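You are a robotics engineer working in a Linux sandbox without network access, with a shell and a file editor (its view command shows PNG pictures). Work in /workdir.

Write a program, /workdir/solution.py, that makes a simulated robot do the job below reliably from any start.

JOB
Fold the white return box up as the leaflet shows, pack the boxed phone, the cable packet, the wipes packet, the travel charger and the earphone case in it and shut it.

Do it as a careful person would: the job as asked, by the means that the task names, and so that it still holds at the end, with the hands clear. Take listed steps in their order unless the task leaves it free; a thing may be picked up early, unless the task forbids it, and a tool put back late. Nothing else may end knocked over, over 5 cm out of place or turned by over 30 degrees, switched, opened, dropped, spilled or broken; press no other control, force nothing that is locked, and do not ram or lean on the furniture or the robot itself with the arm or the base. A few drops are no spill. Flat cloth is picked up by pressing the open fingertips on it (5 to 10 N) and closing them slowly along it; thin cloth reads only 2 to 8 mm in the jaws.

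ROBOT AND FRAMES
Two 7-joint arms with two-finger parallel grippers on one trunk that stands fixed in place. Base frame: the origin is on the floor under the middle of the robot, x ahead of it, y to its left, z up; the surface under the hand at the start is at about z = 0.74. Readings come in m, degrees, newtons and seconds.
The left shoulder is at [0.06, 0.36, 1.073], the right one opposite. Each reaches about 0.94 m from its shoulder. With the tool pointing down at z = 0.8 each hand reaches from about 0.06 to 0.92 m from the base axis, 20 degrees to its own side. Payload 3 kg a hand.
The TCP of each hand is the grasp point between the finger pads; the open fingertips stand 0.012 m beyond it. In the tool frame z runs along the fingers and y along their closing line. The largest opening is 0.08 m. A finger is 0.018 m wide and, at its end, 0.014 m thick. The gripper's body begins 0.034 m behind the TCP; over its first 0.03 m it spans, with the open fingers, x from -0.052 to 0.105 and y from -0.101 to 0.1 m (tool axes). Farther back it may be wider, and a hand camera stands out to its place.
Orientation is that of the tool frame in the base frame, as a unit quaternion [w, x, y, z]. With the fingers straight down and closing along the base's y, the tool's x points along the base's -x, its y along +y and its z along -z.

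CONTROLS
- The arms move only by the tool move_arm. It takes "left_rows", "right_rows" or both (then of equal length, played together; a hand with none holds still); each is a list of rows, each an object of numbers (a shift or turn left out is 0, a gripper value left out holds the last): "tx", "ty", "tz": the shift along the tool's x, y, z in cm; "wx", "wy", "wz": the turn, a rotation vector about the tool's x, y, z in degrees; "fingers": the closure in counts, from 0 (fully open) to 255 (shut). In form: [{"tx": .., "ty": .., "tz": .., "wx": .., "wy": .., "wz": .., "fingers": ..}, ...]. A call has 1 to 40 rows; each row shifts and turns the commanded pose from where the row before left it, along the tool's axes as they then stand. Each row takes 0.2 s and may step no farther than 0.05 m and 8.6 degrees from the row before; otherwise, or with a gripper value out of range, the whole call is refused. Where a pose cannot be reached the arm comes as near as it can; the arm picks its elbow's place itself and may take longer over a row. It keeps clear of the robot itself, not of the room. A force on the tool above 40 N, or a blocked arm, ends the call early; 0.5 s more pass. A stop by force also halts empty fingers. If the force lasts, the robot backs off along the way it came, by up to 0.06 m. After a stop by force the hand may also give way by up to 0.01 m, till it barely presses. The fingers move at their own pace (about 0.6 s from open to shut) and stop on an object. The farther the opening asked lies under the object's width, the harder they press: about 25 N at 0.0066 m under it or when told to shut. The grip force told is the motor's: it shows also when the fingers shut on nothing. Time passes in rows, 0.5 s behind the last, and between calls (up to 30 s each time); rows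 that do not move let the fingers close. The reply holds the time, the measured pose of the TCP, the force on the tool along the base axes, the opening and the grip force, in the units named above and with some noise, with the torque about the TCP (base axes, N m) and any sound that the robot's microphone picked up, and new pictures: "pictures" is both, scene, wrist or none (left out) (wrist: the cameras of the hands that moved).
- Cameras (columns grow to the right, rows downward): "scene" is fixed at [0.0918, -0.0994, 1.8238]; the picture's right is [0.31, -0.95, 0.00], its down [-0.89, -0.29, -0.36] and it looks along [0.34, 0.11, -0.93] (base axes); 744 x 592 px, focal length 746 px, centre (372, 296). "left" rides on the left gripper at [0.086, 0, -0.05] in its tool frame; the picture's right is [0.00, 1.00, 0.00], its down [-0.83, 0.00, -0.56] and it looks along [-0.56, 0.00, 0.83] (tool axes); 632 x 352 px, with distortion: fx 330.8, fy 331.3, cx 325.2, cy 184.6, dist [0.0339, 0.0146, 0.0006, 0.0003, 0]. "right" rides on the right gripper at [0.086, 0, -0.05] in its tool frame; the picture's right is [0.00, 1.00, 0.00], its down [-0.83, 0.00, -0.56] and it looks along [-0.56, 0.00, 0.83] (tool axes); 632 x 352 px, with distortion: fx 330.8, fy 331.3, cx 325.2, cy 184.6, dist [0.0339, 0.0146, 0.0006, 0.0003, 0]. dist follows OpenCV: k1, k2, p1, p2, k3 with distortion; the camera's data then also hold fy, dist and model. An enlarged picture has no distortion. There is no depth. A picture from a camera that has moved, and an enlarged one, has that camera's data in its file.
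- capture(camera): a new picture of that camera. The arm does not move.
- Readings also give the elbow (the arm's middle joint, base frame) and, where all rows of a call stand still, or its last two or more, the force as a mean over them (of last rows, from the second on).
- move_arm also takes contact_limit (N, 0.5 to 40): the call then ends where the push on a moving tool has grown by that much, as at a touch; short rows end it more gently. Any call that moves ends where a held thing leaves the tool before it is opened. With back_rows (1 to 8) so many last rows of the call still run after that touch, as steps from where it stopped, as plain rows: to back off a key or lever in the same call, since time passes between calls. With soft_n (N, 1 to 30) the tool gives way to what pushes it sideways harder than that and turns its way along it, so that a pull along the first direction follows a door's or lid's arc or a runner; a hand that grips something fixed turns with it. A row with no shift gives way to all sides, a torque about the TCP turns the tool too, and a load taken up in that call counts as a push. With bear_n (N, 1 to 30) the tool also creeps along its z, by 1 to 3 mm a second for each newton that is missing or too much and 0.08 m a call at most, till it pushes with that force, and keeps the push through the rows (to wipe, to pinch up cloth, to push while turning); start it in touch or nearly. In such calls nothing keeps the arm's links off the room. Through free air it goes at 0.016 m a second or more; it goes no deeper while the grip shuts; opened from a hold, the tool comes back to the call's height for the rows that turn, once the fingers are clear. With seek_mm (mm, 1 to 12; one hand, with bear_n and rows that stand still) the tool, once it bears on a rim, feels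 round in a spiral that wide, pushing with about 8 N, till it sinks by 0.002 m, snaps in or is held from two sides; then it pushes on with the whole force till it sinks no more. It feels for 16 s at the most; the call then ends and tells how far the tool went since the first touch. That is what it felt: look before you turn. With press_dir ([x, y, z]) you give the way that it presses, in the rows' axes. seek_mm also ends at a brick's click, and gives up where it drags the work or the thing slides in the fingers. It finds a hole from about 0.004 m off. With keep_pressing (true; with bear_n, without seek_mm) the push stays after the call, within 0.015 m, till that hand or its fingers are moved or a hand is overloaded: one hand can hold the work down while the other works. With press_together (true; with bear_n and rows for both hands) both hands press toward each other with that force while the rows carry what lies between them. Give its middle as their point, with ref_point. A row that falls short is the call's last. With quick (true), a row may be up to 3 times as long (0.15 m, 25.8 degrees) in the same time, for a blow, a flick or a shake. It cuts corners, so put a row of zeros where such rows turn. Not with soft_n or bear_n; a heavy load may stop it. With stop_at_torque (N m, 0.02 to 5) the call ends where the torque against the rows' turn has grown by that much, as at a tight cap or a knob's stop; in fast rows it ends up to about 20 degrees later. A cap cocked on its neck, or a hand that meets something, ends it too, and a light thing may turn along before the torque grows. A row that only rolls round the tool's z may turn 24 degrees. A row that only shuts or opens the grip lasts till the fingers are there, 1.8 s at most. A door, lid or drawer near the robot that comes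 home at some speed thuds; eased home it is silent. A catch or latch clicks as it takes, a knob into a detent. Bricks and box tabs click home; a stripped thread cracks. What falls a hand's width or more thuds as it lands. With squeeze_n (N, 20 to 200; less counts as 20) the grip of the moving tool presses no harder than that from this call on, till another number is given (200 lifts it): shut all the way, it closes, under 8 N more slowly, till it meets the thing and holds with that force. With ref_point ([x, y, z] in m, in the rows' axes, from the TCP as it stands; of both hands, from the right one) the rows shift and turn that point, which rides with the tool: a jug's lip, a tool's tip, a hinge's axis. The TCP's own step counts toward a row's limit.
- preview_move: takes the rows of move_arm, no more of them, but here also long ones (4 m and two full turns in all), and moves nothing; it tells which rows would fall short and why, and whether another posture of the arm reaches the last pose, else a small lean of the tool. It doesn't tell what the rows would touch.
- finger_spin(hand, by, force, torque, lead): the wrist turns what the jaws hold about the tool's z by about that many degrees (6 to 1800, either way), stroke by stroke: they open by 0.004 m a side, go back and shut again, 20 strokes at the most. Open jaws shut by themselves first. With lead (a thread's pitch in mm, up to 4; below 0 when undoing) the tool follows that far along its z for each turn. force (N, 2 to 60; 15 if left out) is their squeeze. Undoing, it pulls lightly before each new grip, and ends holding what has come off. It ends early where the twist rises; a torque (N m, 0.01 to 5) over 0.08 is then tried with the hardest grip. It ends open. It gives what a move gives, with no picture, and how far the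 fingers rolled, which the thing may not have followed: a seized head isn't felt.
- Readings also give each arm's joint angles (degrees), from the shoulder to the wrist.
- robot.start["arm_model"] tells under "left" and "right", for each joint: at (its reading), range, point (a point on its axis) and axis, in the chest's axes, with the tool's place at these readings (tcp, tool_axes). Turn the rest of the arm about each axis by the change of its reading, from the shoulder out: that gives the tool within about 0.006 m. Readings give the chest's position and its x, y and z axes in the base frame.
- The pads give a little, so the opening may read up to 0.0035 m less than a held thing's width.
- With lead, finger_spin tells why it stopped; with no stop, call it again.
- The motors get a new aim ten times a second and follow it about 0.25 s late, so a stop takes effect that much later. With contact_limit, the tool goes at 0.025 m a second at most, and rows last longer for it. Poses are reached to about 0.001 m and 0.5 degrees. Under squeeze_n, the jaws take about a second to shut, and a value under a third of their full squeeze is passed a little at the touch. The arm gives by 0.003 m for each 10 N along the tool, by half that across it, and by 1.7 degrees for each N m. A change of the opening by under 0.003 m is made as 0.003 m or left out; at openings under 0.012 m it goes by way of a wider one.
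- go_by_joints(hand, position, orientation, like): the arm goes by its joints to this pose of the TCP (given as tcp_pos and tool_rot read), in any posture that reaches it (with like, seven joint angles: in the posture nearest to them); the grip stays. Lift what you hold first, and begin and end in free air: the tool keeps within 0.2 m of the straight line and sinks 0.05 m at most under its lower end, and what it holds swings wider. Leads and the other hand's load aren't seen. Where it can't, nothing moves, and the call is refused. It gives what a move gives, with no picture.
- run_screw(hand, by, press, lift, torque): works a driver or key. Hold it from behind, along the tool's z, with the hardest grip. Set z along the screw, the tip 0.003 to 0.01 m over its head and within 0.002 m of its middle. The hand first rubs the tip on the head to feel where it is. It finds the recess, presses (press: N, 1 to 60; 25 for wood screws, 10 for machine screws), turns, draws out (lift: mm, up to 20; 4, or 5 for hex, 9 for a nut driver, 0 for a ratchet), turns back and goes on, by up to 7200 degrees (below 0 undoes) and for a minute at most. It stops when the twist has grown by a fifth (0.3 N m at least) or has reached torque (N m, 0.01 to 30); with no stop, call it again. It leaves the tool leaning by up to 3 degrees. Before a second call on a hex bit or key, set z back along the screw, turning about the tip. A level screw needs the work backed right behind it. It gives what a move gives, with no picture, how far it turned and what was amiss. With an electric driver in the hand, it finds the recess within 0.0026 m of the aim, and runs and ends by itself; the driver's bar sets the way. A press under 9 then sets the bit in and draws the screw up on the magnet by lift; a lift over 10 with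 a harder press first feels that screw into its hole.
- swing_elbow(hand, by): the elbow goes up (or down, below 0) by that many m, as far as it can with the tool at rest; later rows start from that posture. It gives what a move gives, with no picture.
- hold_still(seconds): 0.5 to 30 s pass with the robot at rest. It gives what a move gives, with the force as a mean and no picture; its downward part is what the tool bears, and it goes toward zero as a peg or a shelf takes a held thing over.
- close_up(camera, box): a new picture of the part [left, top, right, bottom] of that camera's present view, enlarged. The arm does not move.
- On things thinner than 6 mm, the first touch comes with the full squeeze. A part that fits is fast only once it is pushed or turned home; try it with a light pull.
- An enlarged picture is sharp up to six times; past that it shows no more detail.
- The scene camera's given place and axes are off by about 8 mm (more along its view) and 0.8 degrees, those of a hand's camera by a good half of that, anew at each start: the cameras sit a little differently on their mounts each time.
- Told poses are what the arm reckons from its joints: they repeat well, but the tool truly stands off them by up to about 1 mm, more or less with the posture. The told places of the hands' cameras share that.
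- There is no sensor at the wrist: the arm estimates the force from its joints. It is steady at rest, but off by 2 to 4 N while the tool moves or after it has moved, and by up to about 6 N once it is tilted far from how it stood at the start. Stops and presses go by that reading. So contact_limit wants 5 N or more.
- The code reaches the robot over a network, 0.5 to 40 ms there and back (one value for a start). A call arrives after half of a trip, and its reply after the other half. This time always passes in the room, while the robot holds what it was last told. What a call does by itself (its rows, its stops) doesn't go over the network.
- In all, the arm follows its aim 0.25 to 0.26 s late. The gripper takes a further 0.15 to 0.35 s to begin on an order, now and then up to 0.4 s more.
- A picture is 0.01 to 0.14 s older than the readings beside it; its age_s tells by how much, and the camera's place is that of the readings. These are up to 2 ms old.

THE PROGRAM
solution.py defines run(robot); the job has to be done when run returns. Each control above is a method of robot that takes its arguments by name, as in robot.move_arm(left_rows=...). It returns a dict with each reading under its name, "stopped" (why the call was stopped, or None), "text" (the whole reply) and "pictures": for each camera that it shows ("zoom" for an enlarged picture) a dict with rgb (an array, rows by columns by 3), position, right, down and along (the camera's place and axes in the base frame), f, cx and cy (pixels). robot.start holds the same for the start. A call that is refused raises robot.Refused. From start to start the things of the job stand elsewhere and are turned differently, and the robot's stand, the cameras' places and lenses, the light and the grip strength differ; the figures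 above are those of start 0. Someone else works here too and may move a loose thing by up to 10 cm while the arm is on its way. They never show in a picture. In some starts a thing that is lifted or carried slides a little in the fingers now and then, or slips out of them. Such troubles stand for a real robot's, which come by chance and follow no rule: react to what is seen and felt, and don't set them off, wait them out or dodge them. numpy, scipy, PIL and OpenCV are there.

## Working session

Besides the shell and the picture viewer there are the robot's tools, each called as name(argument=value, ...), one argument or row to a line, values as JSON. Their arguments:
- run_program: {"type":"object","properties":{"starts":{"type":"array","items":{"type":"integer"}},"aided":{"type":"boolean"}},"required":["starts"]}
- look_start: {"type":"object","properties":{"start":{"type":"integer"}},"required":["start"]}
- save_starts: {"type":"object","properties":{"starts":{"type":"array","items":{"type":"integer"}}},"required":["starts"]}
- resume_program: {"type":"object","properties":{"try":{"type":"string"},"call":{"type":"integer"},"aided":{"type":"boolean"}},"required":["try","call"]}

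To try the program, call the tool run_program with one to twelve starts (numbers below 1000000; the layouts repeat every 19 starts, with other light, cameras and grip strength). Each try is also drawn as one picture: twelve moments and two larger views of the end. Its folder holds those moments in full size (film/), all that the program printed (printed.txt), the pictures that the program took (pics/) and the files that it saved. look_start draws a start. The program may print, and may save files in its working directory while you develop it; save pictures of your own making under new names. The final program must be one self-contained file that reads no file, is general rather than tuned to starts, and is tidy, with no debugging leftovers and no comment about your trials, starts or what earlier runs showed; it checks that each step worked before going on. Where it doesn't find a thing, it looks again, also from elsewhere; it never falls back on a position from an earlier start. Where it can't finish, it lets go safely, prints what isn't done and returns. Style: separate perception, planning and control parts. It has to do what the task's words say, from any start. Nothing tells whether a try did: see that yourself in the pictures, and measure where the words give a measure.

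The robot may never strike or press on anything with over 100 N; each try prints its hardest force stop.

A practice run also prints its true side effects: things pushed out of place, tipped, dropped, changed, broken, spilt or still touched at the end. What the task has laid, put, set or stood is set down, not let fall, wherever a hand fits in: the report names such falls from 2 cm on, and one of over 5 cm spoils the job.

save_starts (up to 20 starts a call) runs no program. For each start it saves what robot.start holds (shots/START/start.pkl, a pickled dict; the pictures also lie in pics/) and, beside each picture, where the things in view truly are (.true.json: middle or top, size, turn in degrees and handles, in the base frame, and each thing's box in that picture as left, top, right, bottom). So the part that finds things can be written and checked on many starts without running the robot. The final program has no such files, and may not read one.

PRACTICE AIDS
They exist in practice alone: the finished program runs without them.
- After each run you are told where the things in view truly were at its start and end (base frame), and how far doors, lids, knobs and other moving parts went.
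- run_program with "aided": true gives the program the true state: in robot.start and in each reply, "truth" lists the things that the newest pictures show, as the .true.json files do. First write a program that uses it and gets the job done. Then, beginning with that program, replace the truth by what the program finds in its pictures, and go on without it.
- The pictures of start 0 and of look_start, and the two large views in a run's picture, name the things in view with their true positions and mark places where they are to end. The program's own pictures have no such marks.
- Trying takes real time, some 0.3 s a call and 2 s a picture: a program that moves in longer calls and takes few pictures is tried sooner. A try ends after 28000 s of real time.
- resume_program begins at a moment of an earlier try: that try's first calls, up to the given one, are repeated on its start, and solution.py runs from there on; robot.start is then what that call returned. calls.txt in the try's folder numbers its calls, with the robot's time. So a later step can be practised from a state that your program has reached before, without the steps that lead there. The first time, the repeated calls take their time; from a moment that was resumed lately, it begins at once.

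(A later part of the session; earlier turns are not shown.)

```bash
cd /workdir; cat dev/src/1_models.py; cat dev/src/2_arm.py
```

```text
# ======================================================================================
# Models: the box and the things to pack
# ======================================================================================

BOARD = 3 * MM
Panel = namedtuple('Panel', 'parent hinge out outline')


def blank_panels():
    """The panels of the flat blank. Each folds up about a hinge that lies across its `out`."""
    def panel(parent, hinge, out, outline):
        return Panel(parent, vec(*hinge, 1.5) * MM, out, np.array(outline, float) * MM)

    def strip(parent, y0, y1, w0, w1):
        return panel(parent, (0, y0), Y * np.sign(y1 - y0), [(-w0, y0), (w0, y0), (w1, y1), (-w1, y1)])

    panels = {'floor': strip(None, -81.5, 81.5, 101.5, 101.5),
              'front': strip('floor', -81.5, -134.5, 103.5, 103.5),
              'top': strip('front', -134.5, -141, 99.5, 99.5),
              'inner': strip('top', -141, -192.5, 99, 96),
              'back': strip('floor', 81.5, 134.5, 102, 102),
              'lid': strip('back', 134.5, 288, 98, 98),
              'flap': strip('lid', 288, 332.5, 92.5, 80.5)}
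    side = np.array([(101.5, -79), (154.5, -79), (154.5, 79), (101.5, 79)])
    ear = np.array([(105.5, 78), (153, 78), (153, 118), (143, 138), (105.5, 138)])
    wing = np.array([(97, 141), (106, 142.5), (114, 148), (122, 155.5), (132, 170.5), (142.5, 189),
                     (142.5, 263.5), (97, 281)])
    for k in (1, -1):
        panels['side', k] = panel('floor', (k * 101.5, 0), k * X, side * (k, 1))
        panels['wing', k] = panel('lid', (k * 97, 0), k * X, wing * (k, 1))
        for end in (1, -1):
            panels['ear', k, end] = panel(('side', k), (0, end * 78), end * Y, ear * (k, end))
    return panels


def rim_samples(panels, spacing=5 * MM):
    """Points along the panels' cut edges and hinges: panel, place, outward way, and the hinge if on one."""
    samples = {}
    for name, panel in panels.items():
        points, normals, hinges = [], [], []
        meeting = [n for n, p in panels.items() if p.parent == name] + ([name] if panel.parent else [])
        corners = panel.outline
        for a, b, normal in zip(corners, np.roll(corners, -1, 0), edge_normals(corners)):
            count = max(1, int(np.linalg.norm(b - a) / spacing))
            on = [n for n in meeting if all(abs((vec(*c, 0) - panels[n].hinge) @ panels[n].out) < 2 * MM
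                                            for c in (a, b))]
            for share in (np.arange(count) + 0.5) / count:
                point = a + (b - a) * share
                on_tab = name == 'inner' and normal[1] < -0.9 and 0.039 < abs(point[0]) < 0.073
                points.append((*(point + normal * 3 * MM * on_tab), BOARD / 2))
                normals.append((*normal, 0))
                hinges.append(on[0] if on else None)
        samples[name] = np.array(points), np.array(normals), hinges
    return samples


PANELS = blank_panels()
RIMS = rim_samples(PANELS)


def family(*names):
    """These panels and all that hang on them."""
    found = set(names)
    for name, panel in PANELS.items():
        if panel.parent in found:
            found.add(name)
    return found


class Box(namedtuple('Box', 'frame folds')):
    """The box's place and its fold angles by panel; 'tip' is how far the tray rears up about its back hinge."""

    def fold(self, name):
        return self.folds.get(name, 0.0)

    def moved(self, frame):
        return Box(frame, self.folds)

    def folded(self, folds):
        return Box(self.frame, {**self.folds, **folds})

    def placements(self):
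        """For each panel the turn and shift that take it from the flat blank to the base frame."""
        placed = {}
        for name, panel in PANELS.items():
            if panel.parent is None:
                axes, origin = self.frame.axes, self.frame.origin
                hinge, bend = PANELS['back'].hinge, turn(X, -self.fold('tip'))
            else:
                axes, origin = placed[panel.parent]
                angle = self.fold(name) + (self.fold('tip') if name == 'back' else 0)
                hinge, bend = panel.hinge, turn(np.cross(panel.out, UP), angle)
            placed[name] = axes @ bend, origin + axes @ (hinge - bend @ hinge)
        return placed

    def points(self, panels=PANELS):
        """Points on these panels and along their rims, in the base frame."""
        placed = self.placements()
        rims = {name: RIMS[name][0] for name in panels}
        return np.concatenate([np.vstack([rim, *np.linspace(rim[::3], rim.mean(0), 4)[1:3]]) @ placed[name][0].T
                               + placed[name][1] for name, rim in rims.items()])


class Thing(namedtuple('Thing', 'size corner edge coloured')):
    """A block with rounded corners and edges, and a test for its warmth, green and light against the table's."""

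    def footprint(self, frame, margin=0.0):
        length, width = self.size[:2] / 2 + margin
        return frame.to_base(rectangle(-length, length, -width, width))

    def points(self, frame):
        """Points along the rim of its top, in the base frame."""
        corners = self.footprint(frame) + UP * self.size[2]
        return np.linspace(corners, np.roll(corners, 1, 0), 16).reshape(-1, 3)

    def core(self):
        """Points whose hull, grown by the edge radius, is its shape."""
        arc = np.column_stack([*cos_sin(np.linspace(0, 90, 5)), np.zeros(5)]) * (self.corner - self.edge)
        octant = arc + self.size / 2 - vec(self.corner, self.corner, self.edge)
        return np.concatenate([octant * k for k in itertools.product((-1, 1), repeat=3)]) + UP * self.size[2] / 2


THINGS = {
    'wipes packet': Thing(vec(55, 40, 18) * MM, 1 * MM, 1 * MM, lambda warm, green, light: (green > 0.28) & (warm < 0)),
    'earphone case': Thing(vec(54, 42, 22) * MM, 13 * MM, 5 * MM,
                           lambda warm, green, light: (green < -0.15) & (warm > -0.65) & (light > -0.8)),
    'travel charger': Thing(vec(46, 34, 22) * MM, 2 * MM, 2 * MM,
                            lambda warm, green, light: (light + 1.5 * warm < -0.85) & (light < -0.25) & (warm > -0.9)
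                            & (np.abs(green) < 0.25)),
    'cable packet': Thing(vec(80, 34, 20) * MM, 1 * MM, 1 * MM, lambda warm, green, light: (warm > 0.5) & (green > 0.05)),
    'boxed phone': Thing(vec(132, 58, 17) * MM, 1 * MM, 1 * MM,
                         lambda warm, green, light: (warm < -0.8) & (np.abs(green) < 0.3))}
BOARD_WARMTH = -0.44
LEAFLET_WIDTH, LEAFLET_HEIGHT, LEAFLET_DEPTH = 0.42, 0.27, 0.125


class Room(namedtuple('Room', 'near right left leaflet')):
    """The bare table's near, right and left bounds (a wall stands on the right) and the leaflet's foot."""

    def inset(self, points):
        """How far points lie within the bare table."""
        return np.min([points[..., 0] - self.near, points[..., 1] - self.right, self.left - points[..., 1]], 0)

    def leaflet_gap(self, points):
        """About how far points lie from the leaflet, which stands like a tent."""
        x, y, z = np.moveaxis(self.leaflet.from_base(points), -1, 0)
        slope = (np.abs(x - LEAFLET_DEPTH) - LEAFLET_DEPTH) * LEAFLET_HEIGHT + z * LEAFLET_DEPTH
        gaps = np.array([slope / np.hypot(LEAFLET_HEIGHT, LEAFLET_DEPTH), np.abs(y) - LEAFLET_WIDTH / 2])
        beside = np.where(gaps.min(0) > 0, np.hypot(*gaps), gaps.max(0))
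        return np.maximum(beside, z - LEAFLET_HEIGHT)


# ======================================================================================
# Models: the arm and the hand
# ======================================================================================

OPEN = 0.08
TIP = 12.4 * MM  # how far the fingertips stand beyond the TCP
HALF_FINGER, FINGER_THICKNESS = 9 * MM, 13.5 * MM
CAMERA_ON_TOOL = vec(0.086, 0, -0.05), np.column_stack([Y, unit((-0.83, 0, -0.56)), unit((-0.56, 0, 0.83))])

# The right arm with all joints at zero, from its shoulder; the left arm is its mirror image.
SHOULDER = vec(0.06, -0.36, 1.073)
JOINT_POINTS = SHOULDER + np.array([(0, 0, 0), (0, 0, 0), (0, 0, 0.316), (0.0825, 0, 0.316), (0, 0, 0.7), (0, 0, 0.7),
                                    (-0.088, 0, 0.807)])
JOINT_AXES = np.array([UP, Y, UP, Y, UP, Y, UP])
JOINT_RANGES = np.array([(-164, 164), (-99, 99), (-164, 164), (27, 174), (-164, 164), (-33, 179), (-209, 119)])
TCP_AT_ZERO = SHOULDER + vec(-0.088, 0, 0.907)
CAPSULES = [(2, (0, 0, 90), (0, 0, 250), 60), (3, (82, -60, 316), (82, 60, 316), 60),  # link, ends, radius in mm
            (4, (0, 0, 390), (0, 0, 490), 60), (4, (0, 80, 500), (0, 80, 660), 35), (5, (0, -10, 700), (0, 70, 700), 52),
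            (5, (0, 0, 700), (-88, 0, 700), 50), (5, (-88, 0, 655), (-88, 0, 775), 46),
            (6, (-88, -72, 835), (-88, 72, 835), 31), (6, (-88, -85, 856), (-88, 85, 856), 18),
            (6, (-120, 0, 843), (0, 0, 843), 20)]
BALL_LINKS = np.repeat([capsule[0] for capsule in CAPSULES], 6)
BALL_RADII = np.repeat([capsule[3] for capsule in CAPSULES], 6) * MM
BALL_CENTRES = SHOULDER + np.concatenate([np.linspace(a, b, 6) for _, a, b, _ in CAPSULES]) * MM


class Pose(namedtuple('Pose', 'position axes opening', defaults=(None, None, None))):
    """A pose of the TCP with the jaws' opening; what is None stays as it was."""

    def shifted(self, by):
        return self._replace(position=self.position + by)

    def at_height(self, z):
        return self._replace(position=vec(*self.position[:2], z))

    def opened(self, opening):
        return self._replace(opening=opening)

    def to_base(self, frame):
        return Pose(None if self.position is None else frame.to_base(self.position),
                    None if self.axes is None else frame.axes @ self.axes, self.opening)

    def from_base(self, frame):
        return Pose(frame.from_base(self.position), frame.axes.T @ self.axes, self.opening)

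    def tip_corners(self):
        half = self.opening / 2 + FINGER_THICKNESS
        return self.position + (rectangle(-HALF_FINGER, HALF_FINGER, -half, half) + UP * TIP) @ self.axes.T

    def gap(self, points):
        """How near the hand and its fingers come to any of these points."""
        half = self.opening / 2 / MM
        blocks = np.array([(-21, 21, 0, 101, -62, -34), (-31, 31, 0, 101, -100, -62), (-52, -28, 0, 16, -84, -44),
                           (31, 107, 0, 13, -80, -46), (-9, 9, half, half + 16, -12, 12.4),
                           (-10, 10, half, half + 26, -34, -12)]) * MM
        local = (points - self.position) @ self.axes
        local[:, 1] = np.abs(local[:, 1])
        beyond = np.maximum(blocks[:, None, ::2] - local, local - blocks[:, None, 1::2])
        return np.where(beyond.max(-1) > 0, np.linalg.norm(beyond.clip(0), axis=-1), beyond.max(-1)).min()


STILL = Pose()


def tool(camera, lean=None, angle=0):
    """Tool axes with the fingers down, the camera toward `camera` and the hand leaning toward `lean`."""
    axes = np.column_stack([camera, np.cross(-UP, camera), -UP])
    return axes if lean is None else turn(np.cross(UP, lean), angle) @ axes


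class Posture:
    """One arm at given joint angles."""

    def __init__(self, hand, joints):
        self.hand, self.joints = hand, np.array(joints, float)
        self.mirror = vec(1, -SIDE[hand], 1)
        turns, shifts = [np.eye(3)], [np.zeros(3)]
        for point, axis, angle in zip(JOINT_POINTS, JOINT_AXES, self.joints):
            bend = turn(axis, angle)
            shifts.append(shifts[-1] + turns[-1] @ (point - bend @ point))
            turns.append(turns[-1] @ bend)
        self.turns, self.shifts = np.array(turns[1:]), np.array(shifts[1:])
        self.pivots = np.einsum('nij,nj->ni', self.turns, JOINT_POINTS) + self.shifts

    @classmethod
    def solve(cls, hand, pose, swivel):
        """The posture that reaches a pose with the elbow swung out by `swivel`, or None."""
        x, y, _ = pose.position * vec(1, -SIDE[hand], 1) - SHOULDER
        bearing = np.degrees(np.arctan2(y, x))
        roll = bearing - np.degrees(np.arctan2(SIDE[hand] * pose.axes[1, 0], -pose.axes[0, 0]))
        return cls(hand, [bearing - 10, 35, 15, 115, 0, 30, wrap(roll + 45) - 45]).toward(pose, swivel)

    def toward(self, pose, swivel=None):
        """The posture at a pose: with that swivel, else by the least joint motion, as the arm does. None if too far."""
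        position, axes = pose.position * self.mirror, pose.axes * np.outer(self.mirror, self.mirror)
        posture = self
        for _ in range(40):
            tcp = posture.turns[-1] @ TCP_AT_ZERO + posture.shifts[-1]
            error = np.append(position - tcp, 0.3 * np.radians(to_rotvec(axes @ posture.turns[-1].T)))
            spins = np.einsum('nij,nj->ni', posture.turns, JOINT_AXES)
            jacobian = np.vstack([np.cross(spins, tcp - posture.pivots).T, 0.3 * spins.T])
            if swivel is not None:
                now = posture.swivel()
                slopes = [(Posture(self.hand, posture.joints + d).swivel() - now) / 0.01 for d in np.eye(7)[:4] * 0.01]
                error = np.append(error, 0.2 * np.radians(swivel - now))
                jacobian = np.vstack([jacobian, 0.2 * vec(*slopes, 0, 0, 0)])
            if np.abs(error).max() < 1e-4:
                return posture
            step = jacobian.T @ np.linalg.solve(jacobian @ jacobian.T + 1e-4 * np.eye(len(error)), error)
            posture = Posture(self.hand, posture.joints + np.degrees(step) * min(1, 0.4 / np.abs(step).max()))
        return None

    def swivel(self):
        """How far the elbow is swung outward about the line from the shoulder to the wrist."""
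        elbow, line = self.pivots[3] - SHOULDER, unit(self.pivots[4] - SHOULDER)
        top = unit(UP - line * line[2])
        return np.degrees(np.arctan2(elbow @ np.cross(line, top), elbow @ top))

    def play(self):
        """How far the joints are from their limits."""
        return min((self.joints - JOINT_RANGES[:, 0]).min(), (JOINT_RANGES[:, 1] - self.joints).min())

    def balls(self):
        """The centres of the balls, of BALL_RADII, that cover the arm."""
        return (np.einsum('nij,nj->ni', self.turns[BALL_LINKS], BALL_CENTRES) + self.shifts[BALL_LINKS]) * self.mirror
```

```bash
cd /workdir; cat dev/src/3_see.py
```

```text
# ======================================================================================
# Perception
# ======================================================================================

class View:
    """A picture with its camera, put right by what is known of how that camera sits on its mount."""

    def __init__(self, picture, camera, opening=None):
        self.camera = camera
        self.rgb = picture['rgb'].astype(np.float32)
        self.told = np.array(picture['position']), np.column_stack([picture[k] for k in ('right', 'down', 'along')])
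        self.focal = vec(picture['f'], picture.get('fy', picture['f']))
        self.centre = vec(picture['cx'], picture['cy']) - 0.5
        self.dist = np.array(picture.get('dist', np.zeros(5)), float)
        self.correct(np.zeros(6))
        self.usable = np.zeros(self.rgb.shape[:2], np.uint8)
        self.usable[2:-2, 2:-2] = 1
        if opening is not None:
            self.hide_fingers(opening)
        log = np.log(cv2.GaussianBlur(self.rgb, (0, 0), 0.7) + 4)
        red, green, blue = np.moveaxis(log, -1, 0)
        self.colour = np.dstack([red - blue, green - (red + blue) / 2, log.mean(-1)])
        self.tint = self.board = self.brown = None

    def correct(self, mount):
        """Apply a shift (m) and a turn (degrees), both in the camera's own axes."""
        position, axes = self.told
        self.position, self.axes = position + axes @ mount[:3], axes @ from_rotvec(mount[3:])

    def balance(self, table_colour):
        """Sort the pixels into board and brown (the table and the board's cut edges)."""
        self.tint = self.colour - table_colour.astype(np.float32)
        warmth, green = self.tint[..., 0], np.abs(self.tint[..., 1])
        self.board = (np.abs(warmth - BOARD_WARMTH) < 0.21) & (green < 0.12) & (self.tint[..., 2] > -0.45)
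        self.brown = (warmth > -0.23) & (warmth < 0.55) & (green < 0.16)

    def hide_fingers(self, opening):
        for k in (1, -1):
            corners = [(x, k * (opening / 2 + y), z) for x in (-0.014, 0.016)
                       for y, z in ((-0.004, 0.016), (0.018, 0.016), (-0.004, -0.015), (0.03, -0.015))]
            in_camera = (np.array(corners) - CAMERA_ON_TOOL[0]) @ CAMERA_ON_TOOL[1]
            self.hide(self.project(in_camera @ self.told[1].T + self.told[0]))

    def hide_arm(self, posture, pose):
        """Mark the pixels that the other arm may cover."""
        centres = np.concatenate([posture.balls(), pose.tip_corners(), pose.tip_corners() - 0.02 * pose.axes[:, 2]])
        for centre, radius in zip(centres, np.append(BALL_RADII + 0.01, [0.018] * 8)):
            if (centre - self.position) @ self.axes[:, 2] > radius + 0.005:
                self.hide(self.project(centre + radius * BALL))

    def hide(self, pixels):
        cv2.fillConvexPoly(self.usable, cv2.convexHull(np.clip(pixels, -3000, 3000).astype(np.int32)), 0)

    def pinhole(self, points):
        local = (points - self.position) @ self.axes
        return local[..., :2] / np.maximum(local[..., 2:], 0.005) * self.focal + self.centre

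    def project(self, points):
        x, y = np.moveaxis(np.clip((self.pinhole(points) - self.centre) / self.focal, -3, 3), -1, 0)
        k1, k2, p1, p2, _ = self.dist
        r2 = x * x + y * y
        gain = 1 + r2 * (k1 + k2 * r2)
        return np.stack([x * gain + 2 * p1 * x * y + p2 * (r2 + 2 * x * x),
                         y * gain + 2 * p2 * x * y + p1 * (r2 + 2 * y * y)], -1) * self.focal + self.centre

    def ground(self, pixels, height=0.0):
        """Where the rays through pixels meet the plane at this height over the table."""
        flat = (np.asarray(pixels, float).reshape(-1, 1, 2) - self.centre) / self.focal
        flat = cv2.undistortPoints(flat, np.eye(3), self.dist).reshape(-1, 2)
        rays = np.column_stack([flat, np.ones(len(flat))]) @ self.axes.T
        return self.position + rays * ((TABLE_Z + height - self.position[2]) / np.minimum(rays[:, 2], -0.02))[:, None]

    def at(self, image, pixels):
        """An image's nearest values at pixels; those of its border beyond it."""
        rows, columns = image.shape[:2]
        u, v = np.moveaxis(np.rint(pixels).astype(np.int32), -1, 0)
        return image[np.clip(v, 0, rows - 1), np.clip(u, 0, columns - 1)]

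    def between(self, image, pixels):
        """An image's values at a two-dimensional array of pixels, interpolated."""
        return cv2.remap(image, pixels.astype(np.float32), None, cv2.INTER_LINEAR, borderMode=cv2.BORDER_REPLICATE)


BALL = np.array([unit(v) for v in itertools.product((-1, 0, 1), repeat=3) if any(v)])


def ground_grid(x0, x1, y0, y1, step):
    return np.stack(np.meshgrid(np.arange(x0, x1, step), np.arange(y0, y1, step), [TABLE_Z], indexing='ij'), -1)[:, :, 0]


def table_colour(views):
    """The table's colour as one camera sees it: the commonest warm colour ahead of the robot."""
    samples = []
    for view in views:
        pixels = view.project(ground_grid(0.4, 0.95, -0.55, 0.45, 0.006))
        samples.append(view.at(view.colour, pixels)[view.at(view.usable, pixels) > 0])
    samples = np.concatenate(samples)
    samples = samples[(samples[:, 0] > np.percentile(samples[:, 0], 88) - 0.15) & (np.abs(samples[:, 1]) < 0.15)]
    return np.median(samples, 0)


def best_frame(views, on, off, xs, ys, yaws):
    """Of a grid of frames, the one that best puts the points `on` on board and the points `off` on brown."""
    step, low = 0.004, vec(0.1, -0.9)
    grid = ground_grid(low[0], 1.3, low[1], 0.8, step)
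    points, signs = np.concatenate([on, off]), np.repeat([1 / len(on), -1 / len(off)], [len(on), len(off)])
    scores = np.zeros((len(yaws), len(xs), len(ys)))
    for view in views:
        pixels = view.project(grid)
        evidence = view.at((view.board * 1.0 - view.brown) * view.usable, pixels).astype(np.float32)
        evidence = cv2.GaussianBlur(evidence, (0, 0), 1)
        foot, height = view.position[:2], view.position[2] - TABLE_Z
        for i, yaw in enumerate(yaws):
            for point, sign in zip(points @ turn(UP, yaw).T, signs):
                cells = [(foot[a] + (values + point[a] - foot[a]) * height / (height - point[2]) - low[a]) / step
                         for a, values in enumerate((xs, ys))]
                rows, columns = (np.clip(np.rint(c).astype(int), 0, n - 1) for c, n in zip(cells, evidence.shape))
                scores[i] += sign * evidence[rows][:, columns]
    i, j, k = np.unravel_index(scores.argmax(), scores.shape)
    return Frame(xs[j], ys[k], yaws[i])


# ---- the box: its rim is followed in the pictures, where board meets brown ----

Rim = namedtuple('Rim', 'panel flat place outward along on_table')
Trace = namedtuple('Trace', 'view panel flat pixel normal offset')


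def panel_depths(placed, origin, targets):
    """For rays from a point through targets: how far beyond its target each meets each panel (inf: not at all)."""
    rays = targets - origin
    lengths = np.linalg.norm(rays, axis=1)
    depths = np.full((len(targets), len(PANELS)), np.inf)
    for i, (name, (axes, shift)) in enumerate(placed.items()):
        start, ways = (origin - shift) @ axes, rays @ axes
        share = (BOARD / 2 - start[2]) / np.where(np.abs(ways[:, 2]) < 1e-9, 1e-9, ways[:, 2])
        hit = (outside(start + ways * share[:, None], PANELS[name].outline) < 0.3 * MM) & (share > 0)
        depths[hit, i] = ((share - 1) * lengths)[hit]
    return depths


def visible_rim(eye, box, panels=PANELS):
    """The points of the box's rim that should show board on one side and brown on the other, seen from `eye`."""
    placed = box.placements()
    parts = []
    for i, name in enumerate(PANELS):
        axes, shift = placed[name]
        points, normals, hinges = RIMS[name]
        sight = (eye - shift) @ axes - points
        sight /= np.linalg.norm(sight, axis=1)[:, None]
        flat = points + UP * np.sign(sight[:, 2:]) * BOARD / 2
        cut = np.array([h is None for h in hinges])
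        bent = np.array([h is not None and abs(box.fold(h)) > 30 for h in hinges])
        keep = (np.abs(sight[:, 2]) > 0.2) & (cut | bent) & (name in panels)
        shows_cut = cut & ((sight * normals).sum(1) > 0.4)
        parts.append([a[keep] for a in (np.full(len(flat), i), flat, flat @ axes.T + shift, normals @ axes.T,
                                        np.cross(UP, normals) @ axes.T, shows_cut)])
    panel, flat, place, outward, along, shows_cut = (np.concatenate(a) for a in zip(*parts))
    rows = np.arange(len(panel))
    inner, outer = (panel_depths(placed, eye, place + outward * d) for d in (-2.5 * MM, 4 * MM))
    inner[rows, panel] = outer[rows, panel] = np.inf
    on_table = np.isinf(outer).all(1)
    keep = (inner.min(1) > 0) & (on_table | (shows_cut & (outer.min(1) > 3 * MM)))
    return Rim(*(a[keep] for a in (panel, flat, place, outward, along, on_table)))


def trace_rim(view, box, reach, panels=PANELS):
    """Look for the rim within `reach` of where it should be; `offset` is how far out it lies (nan: not found)."""
    rim = visible_rim(view.position, box, panels)
    pixel = view.project(rim.place)
    seen = view.at(view.usable, pixel) > 0
    rim, pixel = Rim(*(a[seen] for a in rim)), pixel[seen]
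    if not seen.any():
        return Trace(view, rim.panel, rim.flat, pixel, pixel, np.zeros(0))
    along, outward = (view.project(rim.place + way * MM) - pixel for way in (rim.along, rim.outward))
    normal = along[:, ::-1] * (1, -1) / np.linalg.norm(along, axis=1)[:, None]
    normal *= np.sign((normal * outward).sum(1))[:, None]
    scale = view.focal[0] / ((rim.place - view.position) @ view.axes[:, 2])
    half = int(np.clip(reach * scale.max(), 2, 40)) + 6
    steps = np.arange(-half, half + 1)
    line = pixel[:, None] + normal[:, None] * steps[:, None]
    board, brown, usable = (view.at(image, line) > 0 for image in (view.board, view.brown, view.usable))

    def shifted(a, by):
        return np.roll(a, -by, 1)

    change = ~shifted(brown, -1) & brown & shifted(board, -3) & shifted(board, -4) & shifted(usable, -4)
    change &= shifted(usable, 2) & (shifted(brown, 1) | ~rim.on_table[:, None])
    change &= (np.abs(steps) <= half - 5) & (np.abs(steps - 0.5) <= reach * scale[:, None] + 1.5)
    at = np.where(change, np.abs(steps - 0.5), 1e9).argmin(1).clip(5, 2 * half - 5)
    colours = view.between(view.rgb, line)[np.arange(len(at))[:, None], at[:, None] + np.arange(-4, 2)]
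    contrast = colours[:, 0] - colours[:, -1]
    share = ((colours - colours[:, -1:]) * contrast[:, None]).sum(2) / ((contrast ** 2).sum(1)[:, None] + 1)
    found = np.where(change.any(1), steps[at] - 4.5 + share.clip(0, 1).sum(1), np.nan)
    return Trace(view, rim.panel, rim.flat, pixel + normal * found[:, None], normal, found / scale)


def rim_errors(trace, placed):
    """How far, in pixels, the model's rim lies from the one that was found."""
    found = ~np.isnan(trace.offset)
    axes, shifts = (np.array(a)[trace.panel[found]] for a in zip(*placed.values()))
    pixel = trace.view.project(np.einsum('nij,nj->ni', axes, trace.flat[found]) + shifts)
    return ((pixel - trace.pixel[found]) * trace.normal[found]).sum(1)


def fit_box(views, box, reaches, folds=(), panels=PANELS, mounts=None):
    """Refine the box's frame and the named folds; with `mounts`, also how the cameras sit (changed in place)."""
    cameras = list(mounts or ())
    spread = np.concatenate([[0.02, 0.02, 5], [6] * len(folds), [0.005, 0.005, 0.005, 0.6, 0.6, 0.6] * len(cameras)])
    start = np.concatenate([box.frame, [box.fold(name) for name in folds], np.zeros(6 * len(cameras))])
    now = np.concatenate([np.zeros(3 + len(folds))] + [mounts[camera] for camera in cameras]) / spread

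    def apply(change):
        values = start + change * spread
        for camera, mount in zip(cameras, values[3 + len(folds):].reshape(-1, 6)):
            mounts[camera] = mount
            for view in views:
                if view.camera == camera:
                    view.correct(mount)
        return Box(Frame(*values[:3]), {**box.folds, **dict(zip(folds, values[3:]))})

    for reach in reaches:
        traces = [trace_rim(view, apply(now), reach, panels) for view in views]
        soft = max(0.6, reach / (3 * MM))

        def errors(change):
            placed = apply(change).placements()
            error = np.concatenate([rim_errors(trace, placed) for trace in traces])
            return np.concatenate([np.sign(error) * soft * np.sqrt(np.log1p((error / soft) ** 2)), change])

        now = least_squares(errors, now, max_nfev=12, xtol=1e-4, ftol=1e-4).x
    return apply(now)


def support(views, box, panels=PANELS, reach=1.5 * MM):
    """How many rim points the pictures bear out, and how many they should show."""
    offsets = np.concatenate([trace_rim(view, box, reach, panels).offset for view in views])
    return int((np.abs(offsets) <= reach).sum()), len(offsets)


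def scan_fold(views, box, name, angles, panels):
    """The box with that fold at the angle which the pictures of these panels bear out best."""
    def score(angle):
        found, due = support(views, box.folded({name: angle}), panels, 2.5 * MM)
        return found - 0.3 * (due - found)
    return box.folded({name: max(angles, key=score)})


def search_box(views, box, xs, ys, yaws):
    """The box at the frame, of a grid, that fits the pictures best."""
    rim = visible_rim(np.mean([view.position for view in views], 0), box)
    picked = np.flatnonzero(rim.on_table)[::3]
    on, off = (box.frame.from_base(rim.place[picked] + rim.outward[picked] * d) for d in (-8 * MM, 8 * MM))
    return box.moved(best_frame(views, on, off, xs, ys, yaws))


def locate_box(views, box, ranges, loose=()):
    """Find the box near where it was. Folds in `ranges` may be anywhere in theirs, `loose` ones a little off."""
    sure = set(PANELS) - family(*ranges)
    loose = [name for name in loose if name not in ranges]
    for far in (False, True):
        guess = box
        if far:
            x, y, yaw = box.frame
            shifts = np.arange(-0.13, 0.13, 0.005)
            guess = search_box(views, box, x + shifts, y + shifts, yaw + np.arange(-45, 46, 2))
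        guess = fit_box(views, guess, (8 * MM, 3 * MM), [name for name in loose if name in sure], sure)
        for name, (low, high) in ranges.items():
            later = [other for other in ranges if other in family(name) - {name}]
            angles = np.arange(low, high + 1, 2 if name in ('front', 'back', 'lid') else 4)
            guess = scan_fold(views, guess, name, angles, family(name) - family(*later))
        guess = fit_box(views, guess, (3 * MM, 2 * MM), [*ranges, *loose])
        found, due = support(views, guess)
        if found > max(25, 0.4 * due):
            return guess
    raise Failed('the box is not where it should be')


# ---- the table and the leaflet ----

def find_room(views):
    step = 0.004
    grid = ground_grid(0.15, 1.1, -0.95, 0.8, step)
    brown = np.any([view.at(view.brown * view.usable, view.project(grid)) for view in views], 0)
    brown = cv2.morphologyEx(brown.astype(np.uint8), cv2.MORPH_OPEN, np.ones((3, 3), np.uint8))
    _, labels, stats, _ = cv2.connectedComponentsWithStats(brown)
    brown = (brown > 0) & (stats[labels, cv2.CC_STAT_AREA] > 0.01 / step ** 2)
    if not brown.any():
        raise Failed('the table is not in sight')
    xs, ys = grid[:, 0, 0], grid[0, :, 1]
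    rows, columns = brown[brown.any(1)], brown[:, brown.any(0)]
    near = np.percentile(xs[columns.argmax(0)], 20)
    right = np.percentile(ys[rows.argmax(1)], 30)
    left = np.percentile(ys[::-1][rows[:, ::-1].argmax(1)], 70)
    across = np.linspace(-0.2, 0.2, 21)
    paper = [(0.008, y, 0) for y in across]
    bare = [(-0.008, y, 0) for y in across] + [(0.004, k * y, 0) for k in (1, -1) for y in (0.22, 0.23, 0.24)]
    leaflet = best_frame(views, np.array(paper), np.array(bare), np.arange(near + 0.34, near + 0.65, step),
                         np.arange(-0.45, 0.35, step), np.arange(-16, 16.1, 1))
    return Room(near, right, left, leaflet)


# ---- the things: a rounded block is fitted to each blob of the right colour ----

Sighting = namedtuple('Sighting', 'frame misfit whole')
WAYS = np.column_stack(cos_sin(np.arange(0, 360, 10)))


def fit_thing(view, thing, outline, height):
    """Fit the thing, lying at this height, to how far a blob's outline reaches in each direction."""
    tips = outline[(outline @ WAYS.T).argmax(0)]
    reach = (tips * WAYS).sum(1) + 0.5
    cut = view.at(cv2.erode(view.usable, np.ones((7, 7), np.uint8)), tips) == 0
    core = thing.core() + UP * height

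    def errors(values):
        x, y, yaw, blur = values
        points = Frame(x, y, yaw).to_base(core)
        scale = view.focal[0] / np.maximum((points - view.position) @ view.axes[:, 2], 0.01)
        error = (view.project(points) @ WAYS.T + thing.edge * scale[:, None]).max(0) - blur - reach
        return np.append(np.where(cut, np.minimum(error, 0), error) / scale.mean() / MM, 2 * blur)

    middle = view.ground(outline, height + thing.size[2] / 2).mean(0)
    best = min((least_squares(errors, [*middle[:2], yaw, 0], x_scale=[MM, MM, 2, 1], loss='soft_l1', max_nfev=25)
                for yaw in (0, 45, 90, 135)), key=lambda fit: fit.cost)
    return Sighting(Frame(*best.x[:3]), np.abs(best.fun).sum() / max(1, (~cut).sum()) * MM, 1 - cut.mean())


def sight_thing(view, name, allowed, height=0.0):
    """The best sighting of the thing at a place that is `allowed`, or None."""
    thing = THINGS[name]
    mask = thing.coloured(*np.moveaxis(view.tint, -1, 0)) * view.usable
    mask = cv2.morphologyEx(mask, cv2.MORPH_CLOSE, np.ones((3, 3), np.uint8))
    mask = cv2.morphologyEx(mask, cv2.MORPH_OPEN, np.ones((3, 3), np.uint8))
    sightings = []
    for contour in cv2.findContours(mask, cv2.RETR_EXTERNAL, cv2.CHAIN_APPROX_NONE)[0]:
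        hull = cv2.convexHull(contour)
        if cv2.contourArea(contour) < max(60, 0.55 * cv2.contourArea(hull)):
            continue
        ground = view.ground(hull, height + thing.size[2])
        share = cv2.contourArea(ground[:, :2].astype(np.float32)) / np.prod(thing.size[:2])
        if 0.3 < share < 3 and allowed(ground.mean(0)):
            sightings.append(fit_thing(view, thing, hull[:, 0].astype(float), height))
    sightings = [s for s in sightings if s.misfit < 2.5 * MM and s.whole > 0.3]
    return min(sightings, key=lambda s: s.misfit / s.whole, default=None)


class Eyes:
    """The two hand cameras, with what has been learnt of their mounts and their colours."""

    def __init__(self, arms):
        self.arms = arms
        self.mounts = {hand: np.zeros(6) for hand in HANDS}
        self.table = {}

    def view(self, hand):
        view = View(self.arms.picture(hand), hand, self.arms.pose(hand).opening)
        view.correct(self.mounts[hand])
        view.hide_arm(self.arms.posture(OTHER[hand]), self.arms.pose(OTHER[hand]))
        if hand in self.table:
            view.balance(self.table[hand])
        return view

    def learn_colours(self, views):
        for hand in HANDS:
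            self.table[hand] = table_colour([view for view in views if view.camera == hand])
        for view in views:
            view.balance(self.table[view.camera])

    def find_blank(self, views):
        """The flat blank, wherever it lies on the table, or None. The cameras' mounts are fitted along."""
        box = search_box(views, Box(Frame(0.55, 0, 0), {}), np.arange(0.3, 0.9, 0.008), np.arange(-0.4, 0.35, 0.008),
                         np.arange(0, 360, 3.0))
        box = fit_box(views, box, (12 * MM, 5 * MM, 2 * MM), mounts=self.mounts)
        found, due = support(views, box, reach=3 * MM)
        return box if found > max(100, 0.4 * due) else None

    def calibrate(self, views, box):
        """Fit the cameras' mounts to views of the flat blank from several sides; None if they do not agree."""
        box = fit_box(views, box, (12 * MM, 5 * MM, 2 * MM, 1.5 * MM), mounts=self.mounts)
        shares = [np.divide(*np.add(support([view], box, reach=3 * MM), 10)) for view in views]
        return box if min(shares) > 0.35 else None
```

```bash
cd /workdir; cat dev/src/4_plan.py
```

```text
# ======================================================================================
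# Planning: ways for the arms
# ======================================================================================

SWIVELS = np.arange(-30, 56, 5)


def heading(hand, axes):
    """Tool axes as a turn about the vertical, within the range that the hand's wrist covers, and the rest."""
    across = np.cross(axes[:, 2], -UP)
    upright = from_rotvec(across / max(np.linalg.norm(across), 1e-9) * np.degrees(np.arccos(min(1, -axes[2, 2])))) @ axes
    middle = 180 - 80 * SIDE[hand]
    angle = middle + wrap(np.degrees(np.arctan2(upright[1, 0], upright[0, 0])) - middle)
    return angle, turn(UP, -angle) @ axes


def interpolate(hand, start, poses, step=0.04):
    """The way through these poses in steps that each make one row."""
    rows = []
    for pose in poses:
        end = Pose(*(old if new is None else new for old, new in zip(start[:2], pose)), pose.opening)
        (first, rest), (last, new_rest) = heading(hand, start.axes), heading(hand, end.axes)
        tilt = to_rotvec(rest.T @ new_rest)
        count = max(np.linalg.norm(end.position - start.position) / step, np.hypot(np.linalg.norm(tilt), last - first) / 8)
        for share in np.linspace(0, 1, max(1, int(np.ceil(count - 1e-6))) + 1)[1:]:
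            rows.append(Pose(start.position + (end.position - start.position) * share,
                             turn(UP, first + (last - first) * share) @ rest @ from_rotvec(tilt * share), end.opening))
        start = end
    return rows


class Planner:
    """Finds postures and ways that keep the arms off the wall, the leaflet and each other."""

    def __init__(self, room):
        self.room = room

    def margin(self, posture, other=None):
        """The room to spare, below 0 where there is too little; a degree at a joint counts as a millimetre."""
        if posture is None:
            return -np.inf
        balls = posture.balls()
        margins = [(posture.play() - 8) * MM, (balls[:, 1] - BALL_RADII).min() - self.room.right - 0.008,
                   (self.room.leaflet_gap(balls) - BALL_RADII).min() - 0.004]
        if other is not None:
            gaps = np.linalg.norm(balls[:, None] - other.balls(), axis=2) - BALL_RADII[:, None] - BALL_RADII
            margins.append((gaps - np.where(np.outer(BALL_LINKS == 6, BALL_LINKS == 6), 0.01, 0.024)).min())
        return min(margins)

    def follow(self, posture, poses, other=None):
        """The posture after going through these poses, from the first on, and the least margin on the way."""
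        least = np.inf
        for row in interpolate(posture.hand, poses[0], poses):
            posture = posture.toward(row)
            least = min(least, self.margin(posture, other))
            if least < -0.03:
                return None, least
        return posture, least

    def posture(self, hand, poses, swivel, other=None):
        """The posture to begin these poses in, with a swivel as near to `swivel` as is clear, and its margin."""
        best = None, -np.inf
        for angle in sorted(SWIVELS, key=lambda angle: abs(angle - swivel)):
            posture = Posture.solve(hand, poses[0], angle)
            if posture is None:
                break
            best = max(best, (posture, self.follow(posture, poses, other)[1]), key=lambda choice: choice[1])
            if best[1] >= 0:
                break
        return best

    def detours(self, start, end):
        """Ways from one pose to another: straight, and round the leaflet's foot."""
        x = min(start.position[0], end.position[0], self.room.leaflet.x - 0.16)
        return [[start, end], [start, *(pose.shifted(X * (x - pose.position[0])) for pose in (start, end)), end]]

    def route(self, posture, other, start, end, swivel):
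        """A way between two poses and the posture to set out in, which is the present one if that will do."""
        needed, best = min(0, self.margin(posture, other)) - MM, (None, None, -0.012)
        for angle in (None, swivel, swivel / 2, 0, -15):
            first = posture if angle is None else posture.toward(start, angle)
            for way in self.detours(start, end) if first else ():
                best = max(best, (way, first, self.follow(first, way, other)[1]), key=lambda choice: choice[2])
                if best[2] >= needed:
                    return best[:2]
        if best[0] is None:
            raise Failed('the %s hand finds no clear way' % posture.hand)
        return best[:2]


# ======================================================================================
# Planning: the folds, in the box frame
# ======================================================================================

BACK_HINGE = vec(0, 81.5, 1.5) * MM
WALL, LID = 53 * MM, 153.5 * MM


def way(angle):
    """The unit vector that rises from +y by this angle."""
    return vec(0, *cos_sin(angle))


def touching(point, axes, edge=(0, 0), opening=None):
    """The pose that puts a spot of the fingertips, given by its tool x and y, on a point."""
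    return Pose(point - axes @ vec(*edge, TIP), axes, opening)


def pressing(point, axes):
    """The pose that puts the lowest line of the open fingertips on a point."""
    corners = Pose(np.zeros(3), axes, OPEN).tip_corners()
    return Pose(point - corners[corners[:, 2] < corners[:, 2].min() + 1e-4].mean(0), axes, OPEN)


class Edge(namedtuple('Edge', 'hinge out width camera')):
    """A panel as a hand meets it: a point of its hinge, its way out and width, and where the camera faces."""

    def pad(self, reach, height, lean=2.5, opening=OPEN):
        """The pose with the end of the outer finger's pad that far from the hinge and that high."""
        axes = tool(self.camera, self.out, lean)
        side = np.sign(axes[:, 1] @ self.out)
        return touching(self.hinge + self.out * reach + UP * height, axes, (0, side * opening / 2), opening)

    def lift(self, slack, squeeze, table, top):
        """The arc that raises the panel by friction, pressing `squeeze` into its edge at first, and the way back."""
        def arc(angle, press, low, lean=2.5):
            c, s = cos_sin(angle)
            return self.pad(slack + (self.width - press) * c, table + (self.width - press) * s - low, lean)

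        angles = list(np.degrees(vec(0, 4, 8, 13, 18) * MM / self.width))
        angles += list(np.linspace(angles[-1], top, 6)[1:])
        up = [arc(a, squeeze * (1 - ramp(a, 20, 55)), (2.5 + 4 * ramp(a, 0, 45)) * MM, 2.5 + 12 * ramp(a, 15, 60))
              for a in angles]
        back = [arc(a, -gap * MM, 6 * MM) for a, gap in ((top - 12, 0), (top / 2, 3), (top / 3, 7))]
        return up + [STILL] * 5 + back

    def behind(self, angle):
        """Reach and height of a fingertip that pushes the panel to this angle from outside."""
        c, s = cos_sin(angle)
        if angle <= 90:
            return self.width * c + 1.5 * MM, max(self.width * s - 9.5 * MM, 3 * MM)
        arm = self.width - 11 * MM
        return arm * c + 1.5 * MM * s, 1.5 * MM + arm * s - 1.5 * MM * c

    def bend(self, angle):
        """The pose that pushes the panel to this angle with a pad, or with the fingers' side if they face that way."""
        reach, height = self.behind(angle)
        if self.camera @ self.out < 0.5:
            return self.pad(reach, height, 0)
        return touching(self.hinge + self.out * reach + UP * height, tool(self.camera), (-HALF_FINGER, 0), 0.04)


def side_edge(k, y):
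    return Edge(vec(k * 0.1015, y, 0), k * X, WALL, -Y)


def wing_edge(k, y):
    return Edge(vec(k * 0.097, y, 0), k * X, 0.0455, Y)


def flap_edge(camera):
    return Edge(vec(0, 0.288, 0), Y, 0.045, camera)


def inner_edge(camera):
    return Edge(vec(0, -0.138, 0), -Y, 0.055, camera)


def ear_paths(k, end, start=-15, top=153):
    """Fold an ear in with the inner finger while the outer one backs the side wall: way in, last pose, way out."""
    opening, height, wall = 0.054, 0.02, 0.1025

    def contact(angle, arm):
        c, s = cos_sin(angle)
        return wall - arm * s + 1.5 * MM * c, 0.078 + arm * c + 1.5 * MM * s + HALF_FINGER

    def push(angle):
        x, y = contact(angle, 0.036 + 0.008 * ramp(angle, 0, 60))
        axes = tool(end * Y, k * X, 11 * (1 - ramp(angle, 60, 100)))
        point = vec(k * (x + FINGER_THICKNESS * (1 - ramp(angle, 80, 100))), end * y, height)
        return touching(point, axes, (0, -np.sign(axes[0, 1] * k) * opening / 2), opening)

    x, y = contact(top, 0.044)
    last = Pose(vec(k * (x + wall + MM) / 2, end * y, height + TIP), tool(end * Y), opening)
    first = push(start).shifted(k * X * 0.012)
    way_in = [first.at_height(0.085), first] + [push(angle) for angle in np.linspace(start + 10, 115, 11)] + [last]
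    way_out = [push(angle) for angle in np.linspace(115, 70, 4)] + [Pose(push(70).position + UP * 0.06, last.axes)]
    return way_in, last.opened(wall + MM - x), way_out


def front_paths(near):
    """Stand the lifted inner wall up and close in on it; then carry the front wall upright by it, and back a little."""
    edge = inner_edge(near)

    def stand(angle, opening=OPEN):
        c, s = cos_sin(angle)
        return edge.pad(edge.width * c + 1.5 * MM, max(edge.width * s - 0.017, 2 * MM), opening=opening)

    def carry(angle):
        c, s = cos_sin(angle)
        return Pose(vec(0, -0.0815 - 0.0575 * c, 0.055 * s + 0.036 + TIP), tool(near))

    way_in = [edge.pad(edge.width + 6 * MM, 2 * MM)] + [stand(angle) for angle in np.linspace(10, 85, 8)]
    way_in += [STILL] * 2 + [stand(85, opening) for opening in np.linspace(0.07, 0.02, 6)] + [carry(0).opened(0.012)]
    return way_in, [carry(angle) for angle in np.linspace(0, 88, 12)], [carry(75), carry(60)]


def roll_path(near):
    """Push the front wall upright and roll the inner wall over the ears, until both stand between the fingers."""
    def finger(y, z, opening):
        return touching(vec(0, y - opening / 2, z), tool(near), opening=opening)

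    def raised(angle, back=0.0):
        c, s = cos_sin(angle)
        return finger(-0.097 - 0.1115 * c - 1.5 * MM * s - back, max(0.1115 * s - 0.0145, 0.014), 0)

    def rolled(angle, wall, top, opening):
        _, y, z = (vec(0, -0.0815, 0.0015) + WALL * way(180 - wall) + 6.5 * MM * way(180 - wall - top)
                   + 1.5 * MM * way(180 - angle))
        c, s = cos_sin(angle)
        if angle <= 90:
            arm = 0.036 + 0.007 * angle / 90
            return finger(y + arm * s - FINGER_THICKNESS, z + arm * c, opening)
        arm = 0.0295 + 0.0115 * ramp(angle, 90, 140)
        return finger(y + arm * s, z + arm * c, opening)

    stations = [(15, 72, 10, 20), (30, 80, 10, 44), (45, 85, 10, 44), (60, 87, 10, 44), (70, 88, 15, 44),
                (80, 88, 15, 44), (90, 88, 15, 44), (100, 88, 20, 44), (110, 88, 25, 44), (120, 88, 30, 44),
                (130, 88, 40, 40), (140, 88, 50, 34), (150, 88, 60, 28), (165, 89, 70, 20)]
    path = [raised(35, 6 * MM).at_height(0.142), raised(35, 6 * MM)] + [raised(angle) for angle in np.linspace(35, 75, 5)]
    for i, (angle, wall, top, opening) in enumerate(stations):
        path += [rolled(angle, wall, top, opening * MM)] + [STILL] * (2 if i in (3, 6, 9, 11, 13) else 0)
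    return path + [finger(-0.0783, 0.016, 0)]


def lid_point(back, lid, along):
    """The point of the lid's outer face that lies this far from its hinge, at these folds."""
    return BACK_HINGE + WALL * way(back) + along * way(back + lid) + 1.5 * MM * way(back + lid - 90)


def stand_path(box, top):
    """Get the fingers' side under the lid's far end and swing it up about the back hinge, to this angle."""
    root = lid_point(box.fold('back'), box.fold('lid'), LID)
    slope = box.fold('back') + box.fold('lid') + box.fold('flap')
    end = (root if slope > 60 else root + 0.0445 * way(slope)) - BACK_HINGE
    radius, first = np.linalg.norm(end), np.degrees(np.arctan2(end[2], end[1]))

    def arc(angle, inward=0.0):
        lean = 18 - 6 * ramp(angle, 30, 70)
        point = BACK_HINGE + (radius - inward) * way(angle)
        below = min(0.022, point[2] - 0.009)
        return touching(point - below * way(90 - lean), tool(Y, Y, lean), (-HALF_FINGER, 0), 0.06)

    start = arc(first).shifted(Y * 0.018)
    rise = [arc(angle, 4 * MM * (1 - ramp(angle, 20, 50))) for angle in np.linspace(first + 3, top, 16)]
    return [start.at_height(start.position[2] + 0.08), start, arc(first), arc(first, 4 * MM)] + rise


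def lay_path(radius, angles):
    """Press the lid back from inside, this far from the back hinge."""
    return [touching(BACK_HINGE + radius * way(angle) + UP * 3 * MM, tool(Y, -Y, 10), opening=0.06) for angle in angles]


def crease_path(folds):
    """Push the lid with the fingers' side through these pairs of back and lid folds."""
    return [touching(lid_point(back, lid, 0.132), tool(Y, Y, 12), (-HALF_FINGER, 0)) for back, lid in folds]


def on_lid(near, back, lid, along, lean, inner=False):
    """The open hand astride the back wall, its leading fingertip on the lid by its outer or inner edge."""
    axes = tool(near, Y, lean)
    half = OPEN / 2 + (0 if inner else FINGER_THICKNESS)
    return touching(lid_point(back, lid, along), axes, (0, -np.sign(axes[1, 1]) * half), OPEN)


def caliper(near, lid):
    """One fingertip holds the lid at this fold while the other finger backs the back wall."""
    c, s = cos_sin(lid)
    return on_lid(near, 90, lid, (OPEN * cos_sin(97 - lid)[0] - 2 * MM + 1.5 * MM * c) / s, 97 - lid, inner=True)


def on_flap(lid, flap):
    """The front hand's fingertips against the flap's outer face."""
    root = BACK_HINGE + WALL * UP + LID * way(90 + lid)
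    point = root + (0.032 - 0.005 * ramp(lid, 60, 75)) * way(90 + lid + flap) + 1.5 * MM * way(lid + flap)
    return touching(point, tool(-Y, -Y, 35), (-HALF_FINGER, 0), 0.06)


# ======================================================================================
# Planning: the work place, and where the things are taken and put
# ======================================================================================

BLANK = np.array([(99, -196), (155, -138), (155, 138), (143, 264), (81, 333),
                  (-81, 333), (-143, 264), (-155, 138), (-155, -138), (-99, -196)]) @ np.eye(2, 3) * MM

# Where a thing goes: the jaws close over its length (0) or width (1), along the box's x or y, `offset` from its middle.
Slot = namedtuple('Slot', 'x y span closing offset')
SLOTS = {'wipes packet': Slot(-20 * MM, -37 * MM, 1, X, 0),
         'earphone case': Slot(-68.5 * MM, -15.5 * MM, 0, Y, 0),
         'travel charger': Slot(71 * MM, 21 * MM, 0, Y, 0),
         'cable packet': Slot(48.5 * MM, -25.5 * MM, 1, Y, -10 * MM),
         'boxed phone': Slot(-22 * MM, 43 * MM, 1, Y, 0)}
GRIP_HEIGHT = 8.5 * MM  # of the fingertips over a thing's foot


def slot_frame(name, frame):
    """A packed thing's frame, for the box at `frame`; it may as well lie turned by 180 degrees."""
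    slot = SLOTS[name]
    yaw = 90 * ((slot.closing @ Y > 0.5) == (slot.span == 0))
    return Frame(*frame.to_base(vec(slot.x, slot.y, 0))[:2], frame.yaw + yaw)


def work_frame(room, now):
    """Where to fold: square between the hands, on the table, and with room for them before the leaflet."""
    yaw = 180 * round(now.yaw / 180)
    toward_lid = np.sign(cos_sin(yaw)[0])
    y = -0.035 * toward_lid
    hand = vec(0.275, 0, 0.07) + np.outer(np.linspace(-0.16, 0.16, 9), Y)
    x = max(0.52, room.near + 0.18)
    while x > room.near + 0.13 and room.leaflet_gap(vec(x, y, TABLE_Z) + hand).min() < 0.004:
        x -= 0.004
    return Frame(x, y, yaw)


def frames_between(start, end, count):
    return [Frame(*values) for values in np.linspace(start, (end.x, end.y, start.yaw + wrap(end.yaw - start.yaw)), count)]


def cage(k, cameras, gap):
    """Shut fingers in two opposite inner corners of the flat blank, for the front hand and the lid hand."""
    poses = []
    for corner, out, camera in zip(((k * 0.099, -0.138), (-k * 0.098, 0.281)), ((k, -1), (-k, 1)), cameras):
        axes = tool(camera)
        half = np.abs(axes @ vec(HALF_FINGER, FINGER_THICKNESS, 0))[:2]
        poses.append(touching(vec(*(corner + (half + gap) * out), MM), axes, opening=0))
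    return poses


class Grip(namedtuple('Grip', 'hand pose width')):
    """How a hand holds a thing: its pose in the thing's frame, and the width between the jaws."""

    def at(self, frame, height=0.0):
        return self.pose.to_base(frame).shifted(UP * height)


def grips(name, frame, hand, spans, offset=0.0, leans=(0,)):
    """Grips on a thing that lies at `frame`; one that leans does so toward the shoulder or away from the wall."""
    size = THINGS[name].size
    home = frame.from_base(SHOULDER * vec(1, -SIDE[hand], 1)) * vec(1, 1, 0)
    for lean, span, k in itertools.product(leans, spans, (1, -1)):
        across = (Y, X)[span]
        for toward in [unit(home), across * np.sign(across @ home), Y @ frame.axes] if lean else [X]:
            pose = Pose(across * offset, tool(k * across, toward, lean), min(OPEN, size[span] + 0.024))
            tips = pose.tip_corners()[:, 2]
            pose = pose.shifted(UP * ((3 * MM if lean else GRIP_HEIGHT) - tips.min()))
            if size[span] < OPEN - 0.015 and pose.opened(size[span] - 0.027).tip_corners()[:, 2].max() < size[2] - 4 * MM:
                yield Grip(hand, pose, size[span])


def carry_path(way_points, grip, thing, obstacles):
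    """Poses along a way that hold the thing as low as it and the hand safely clear the obstacles."""
    rows = way_points[:1] + interpolate(grip.hand, way_points[0], way_points[1:], 0.025)
    under = grip.pose.position[2]
    radius = np.linalg.norm(thing.size[:2]) / 2 + np.linalg.norm(grip.pose.position[:2]) + 0.02
    heights = []
    for row in rows:
        distance = np.linalg.norm(obstacles[:, :2] - row.position[:2], axis=1)
        heights.append(max(obstacles[distance < radius, 2].max(initial=TABLE_Z + 0.005) + under + 0.012,
                           obstacles[distance < 0.125, 2].max(initial=TABLE_Z) - 0.02))
    heights = [max(h - 0.025 * max(0, abs(i - j) - 1) for j, h in enumerate(heights)) for i in range(len(rows))]
    return [row.at_height(height).opened(None) for row, height in zip(rows, heights)]
```

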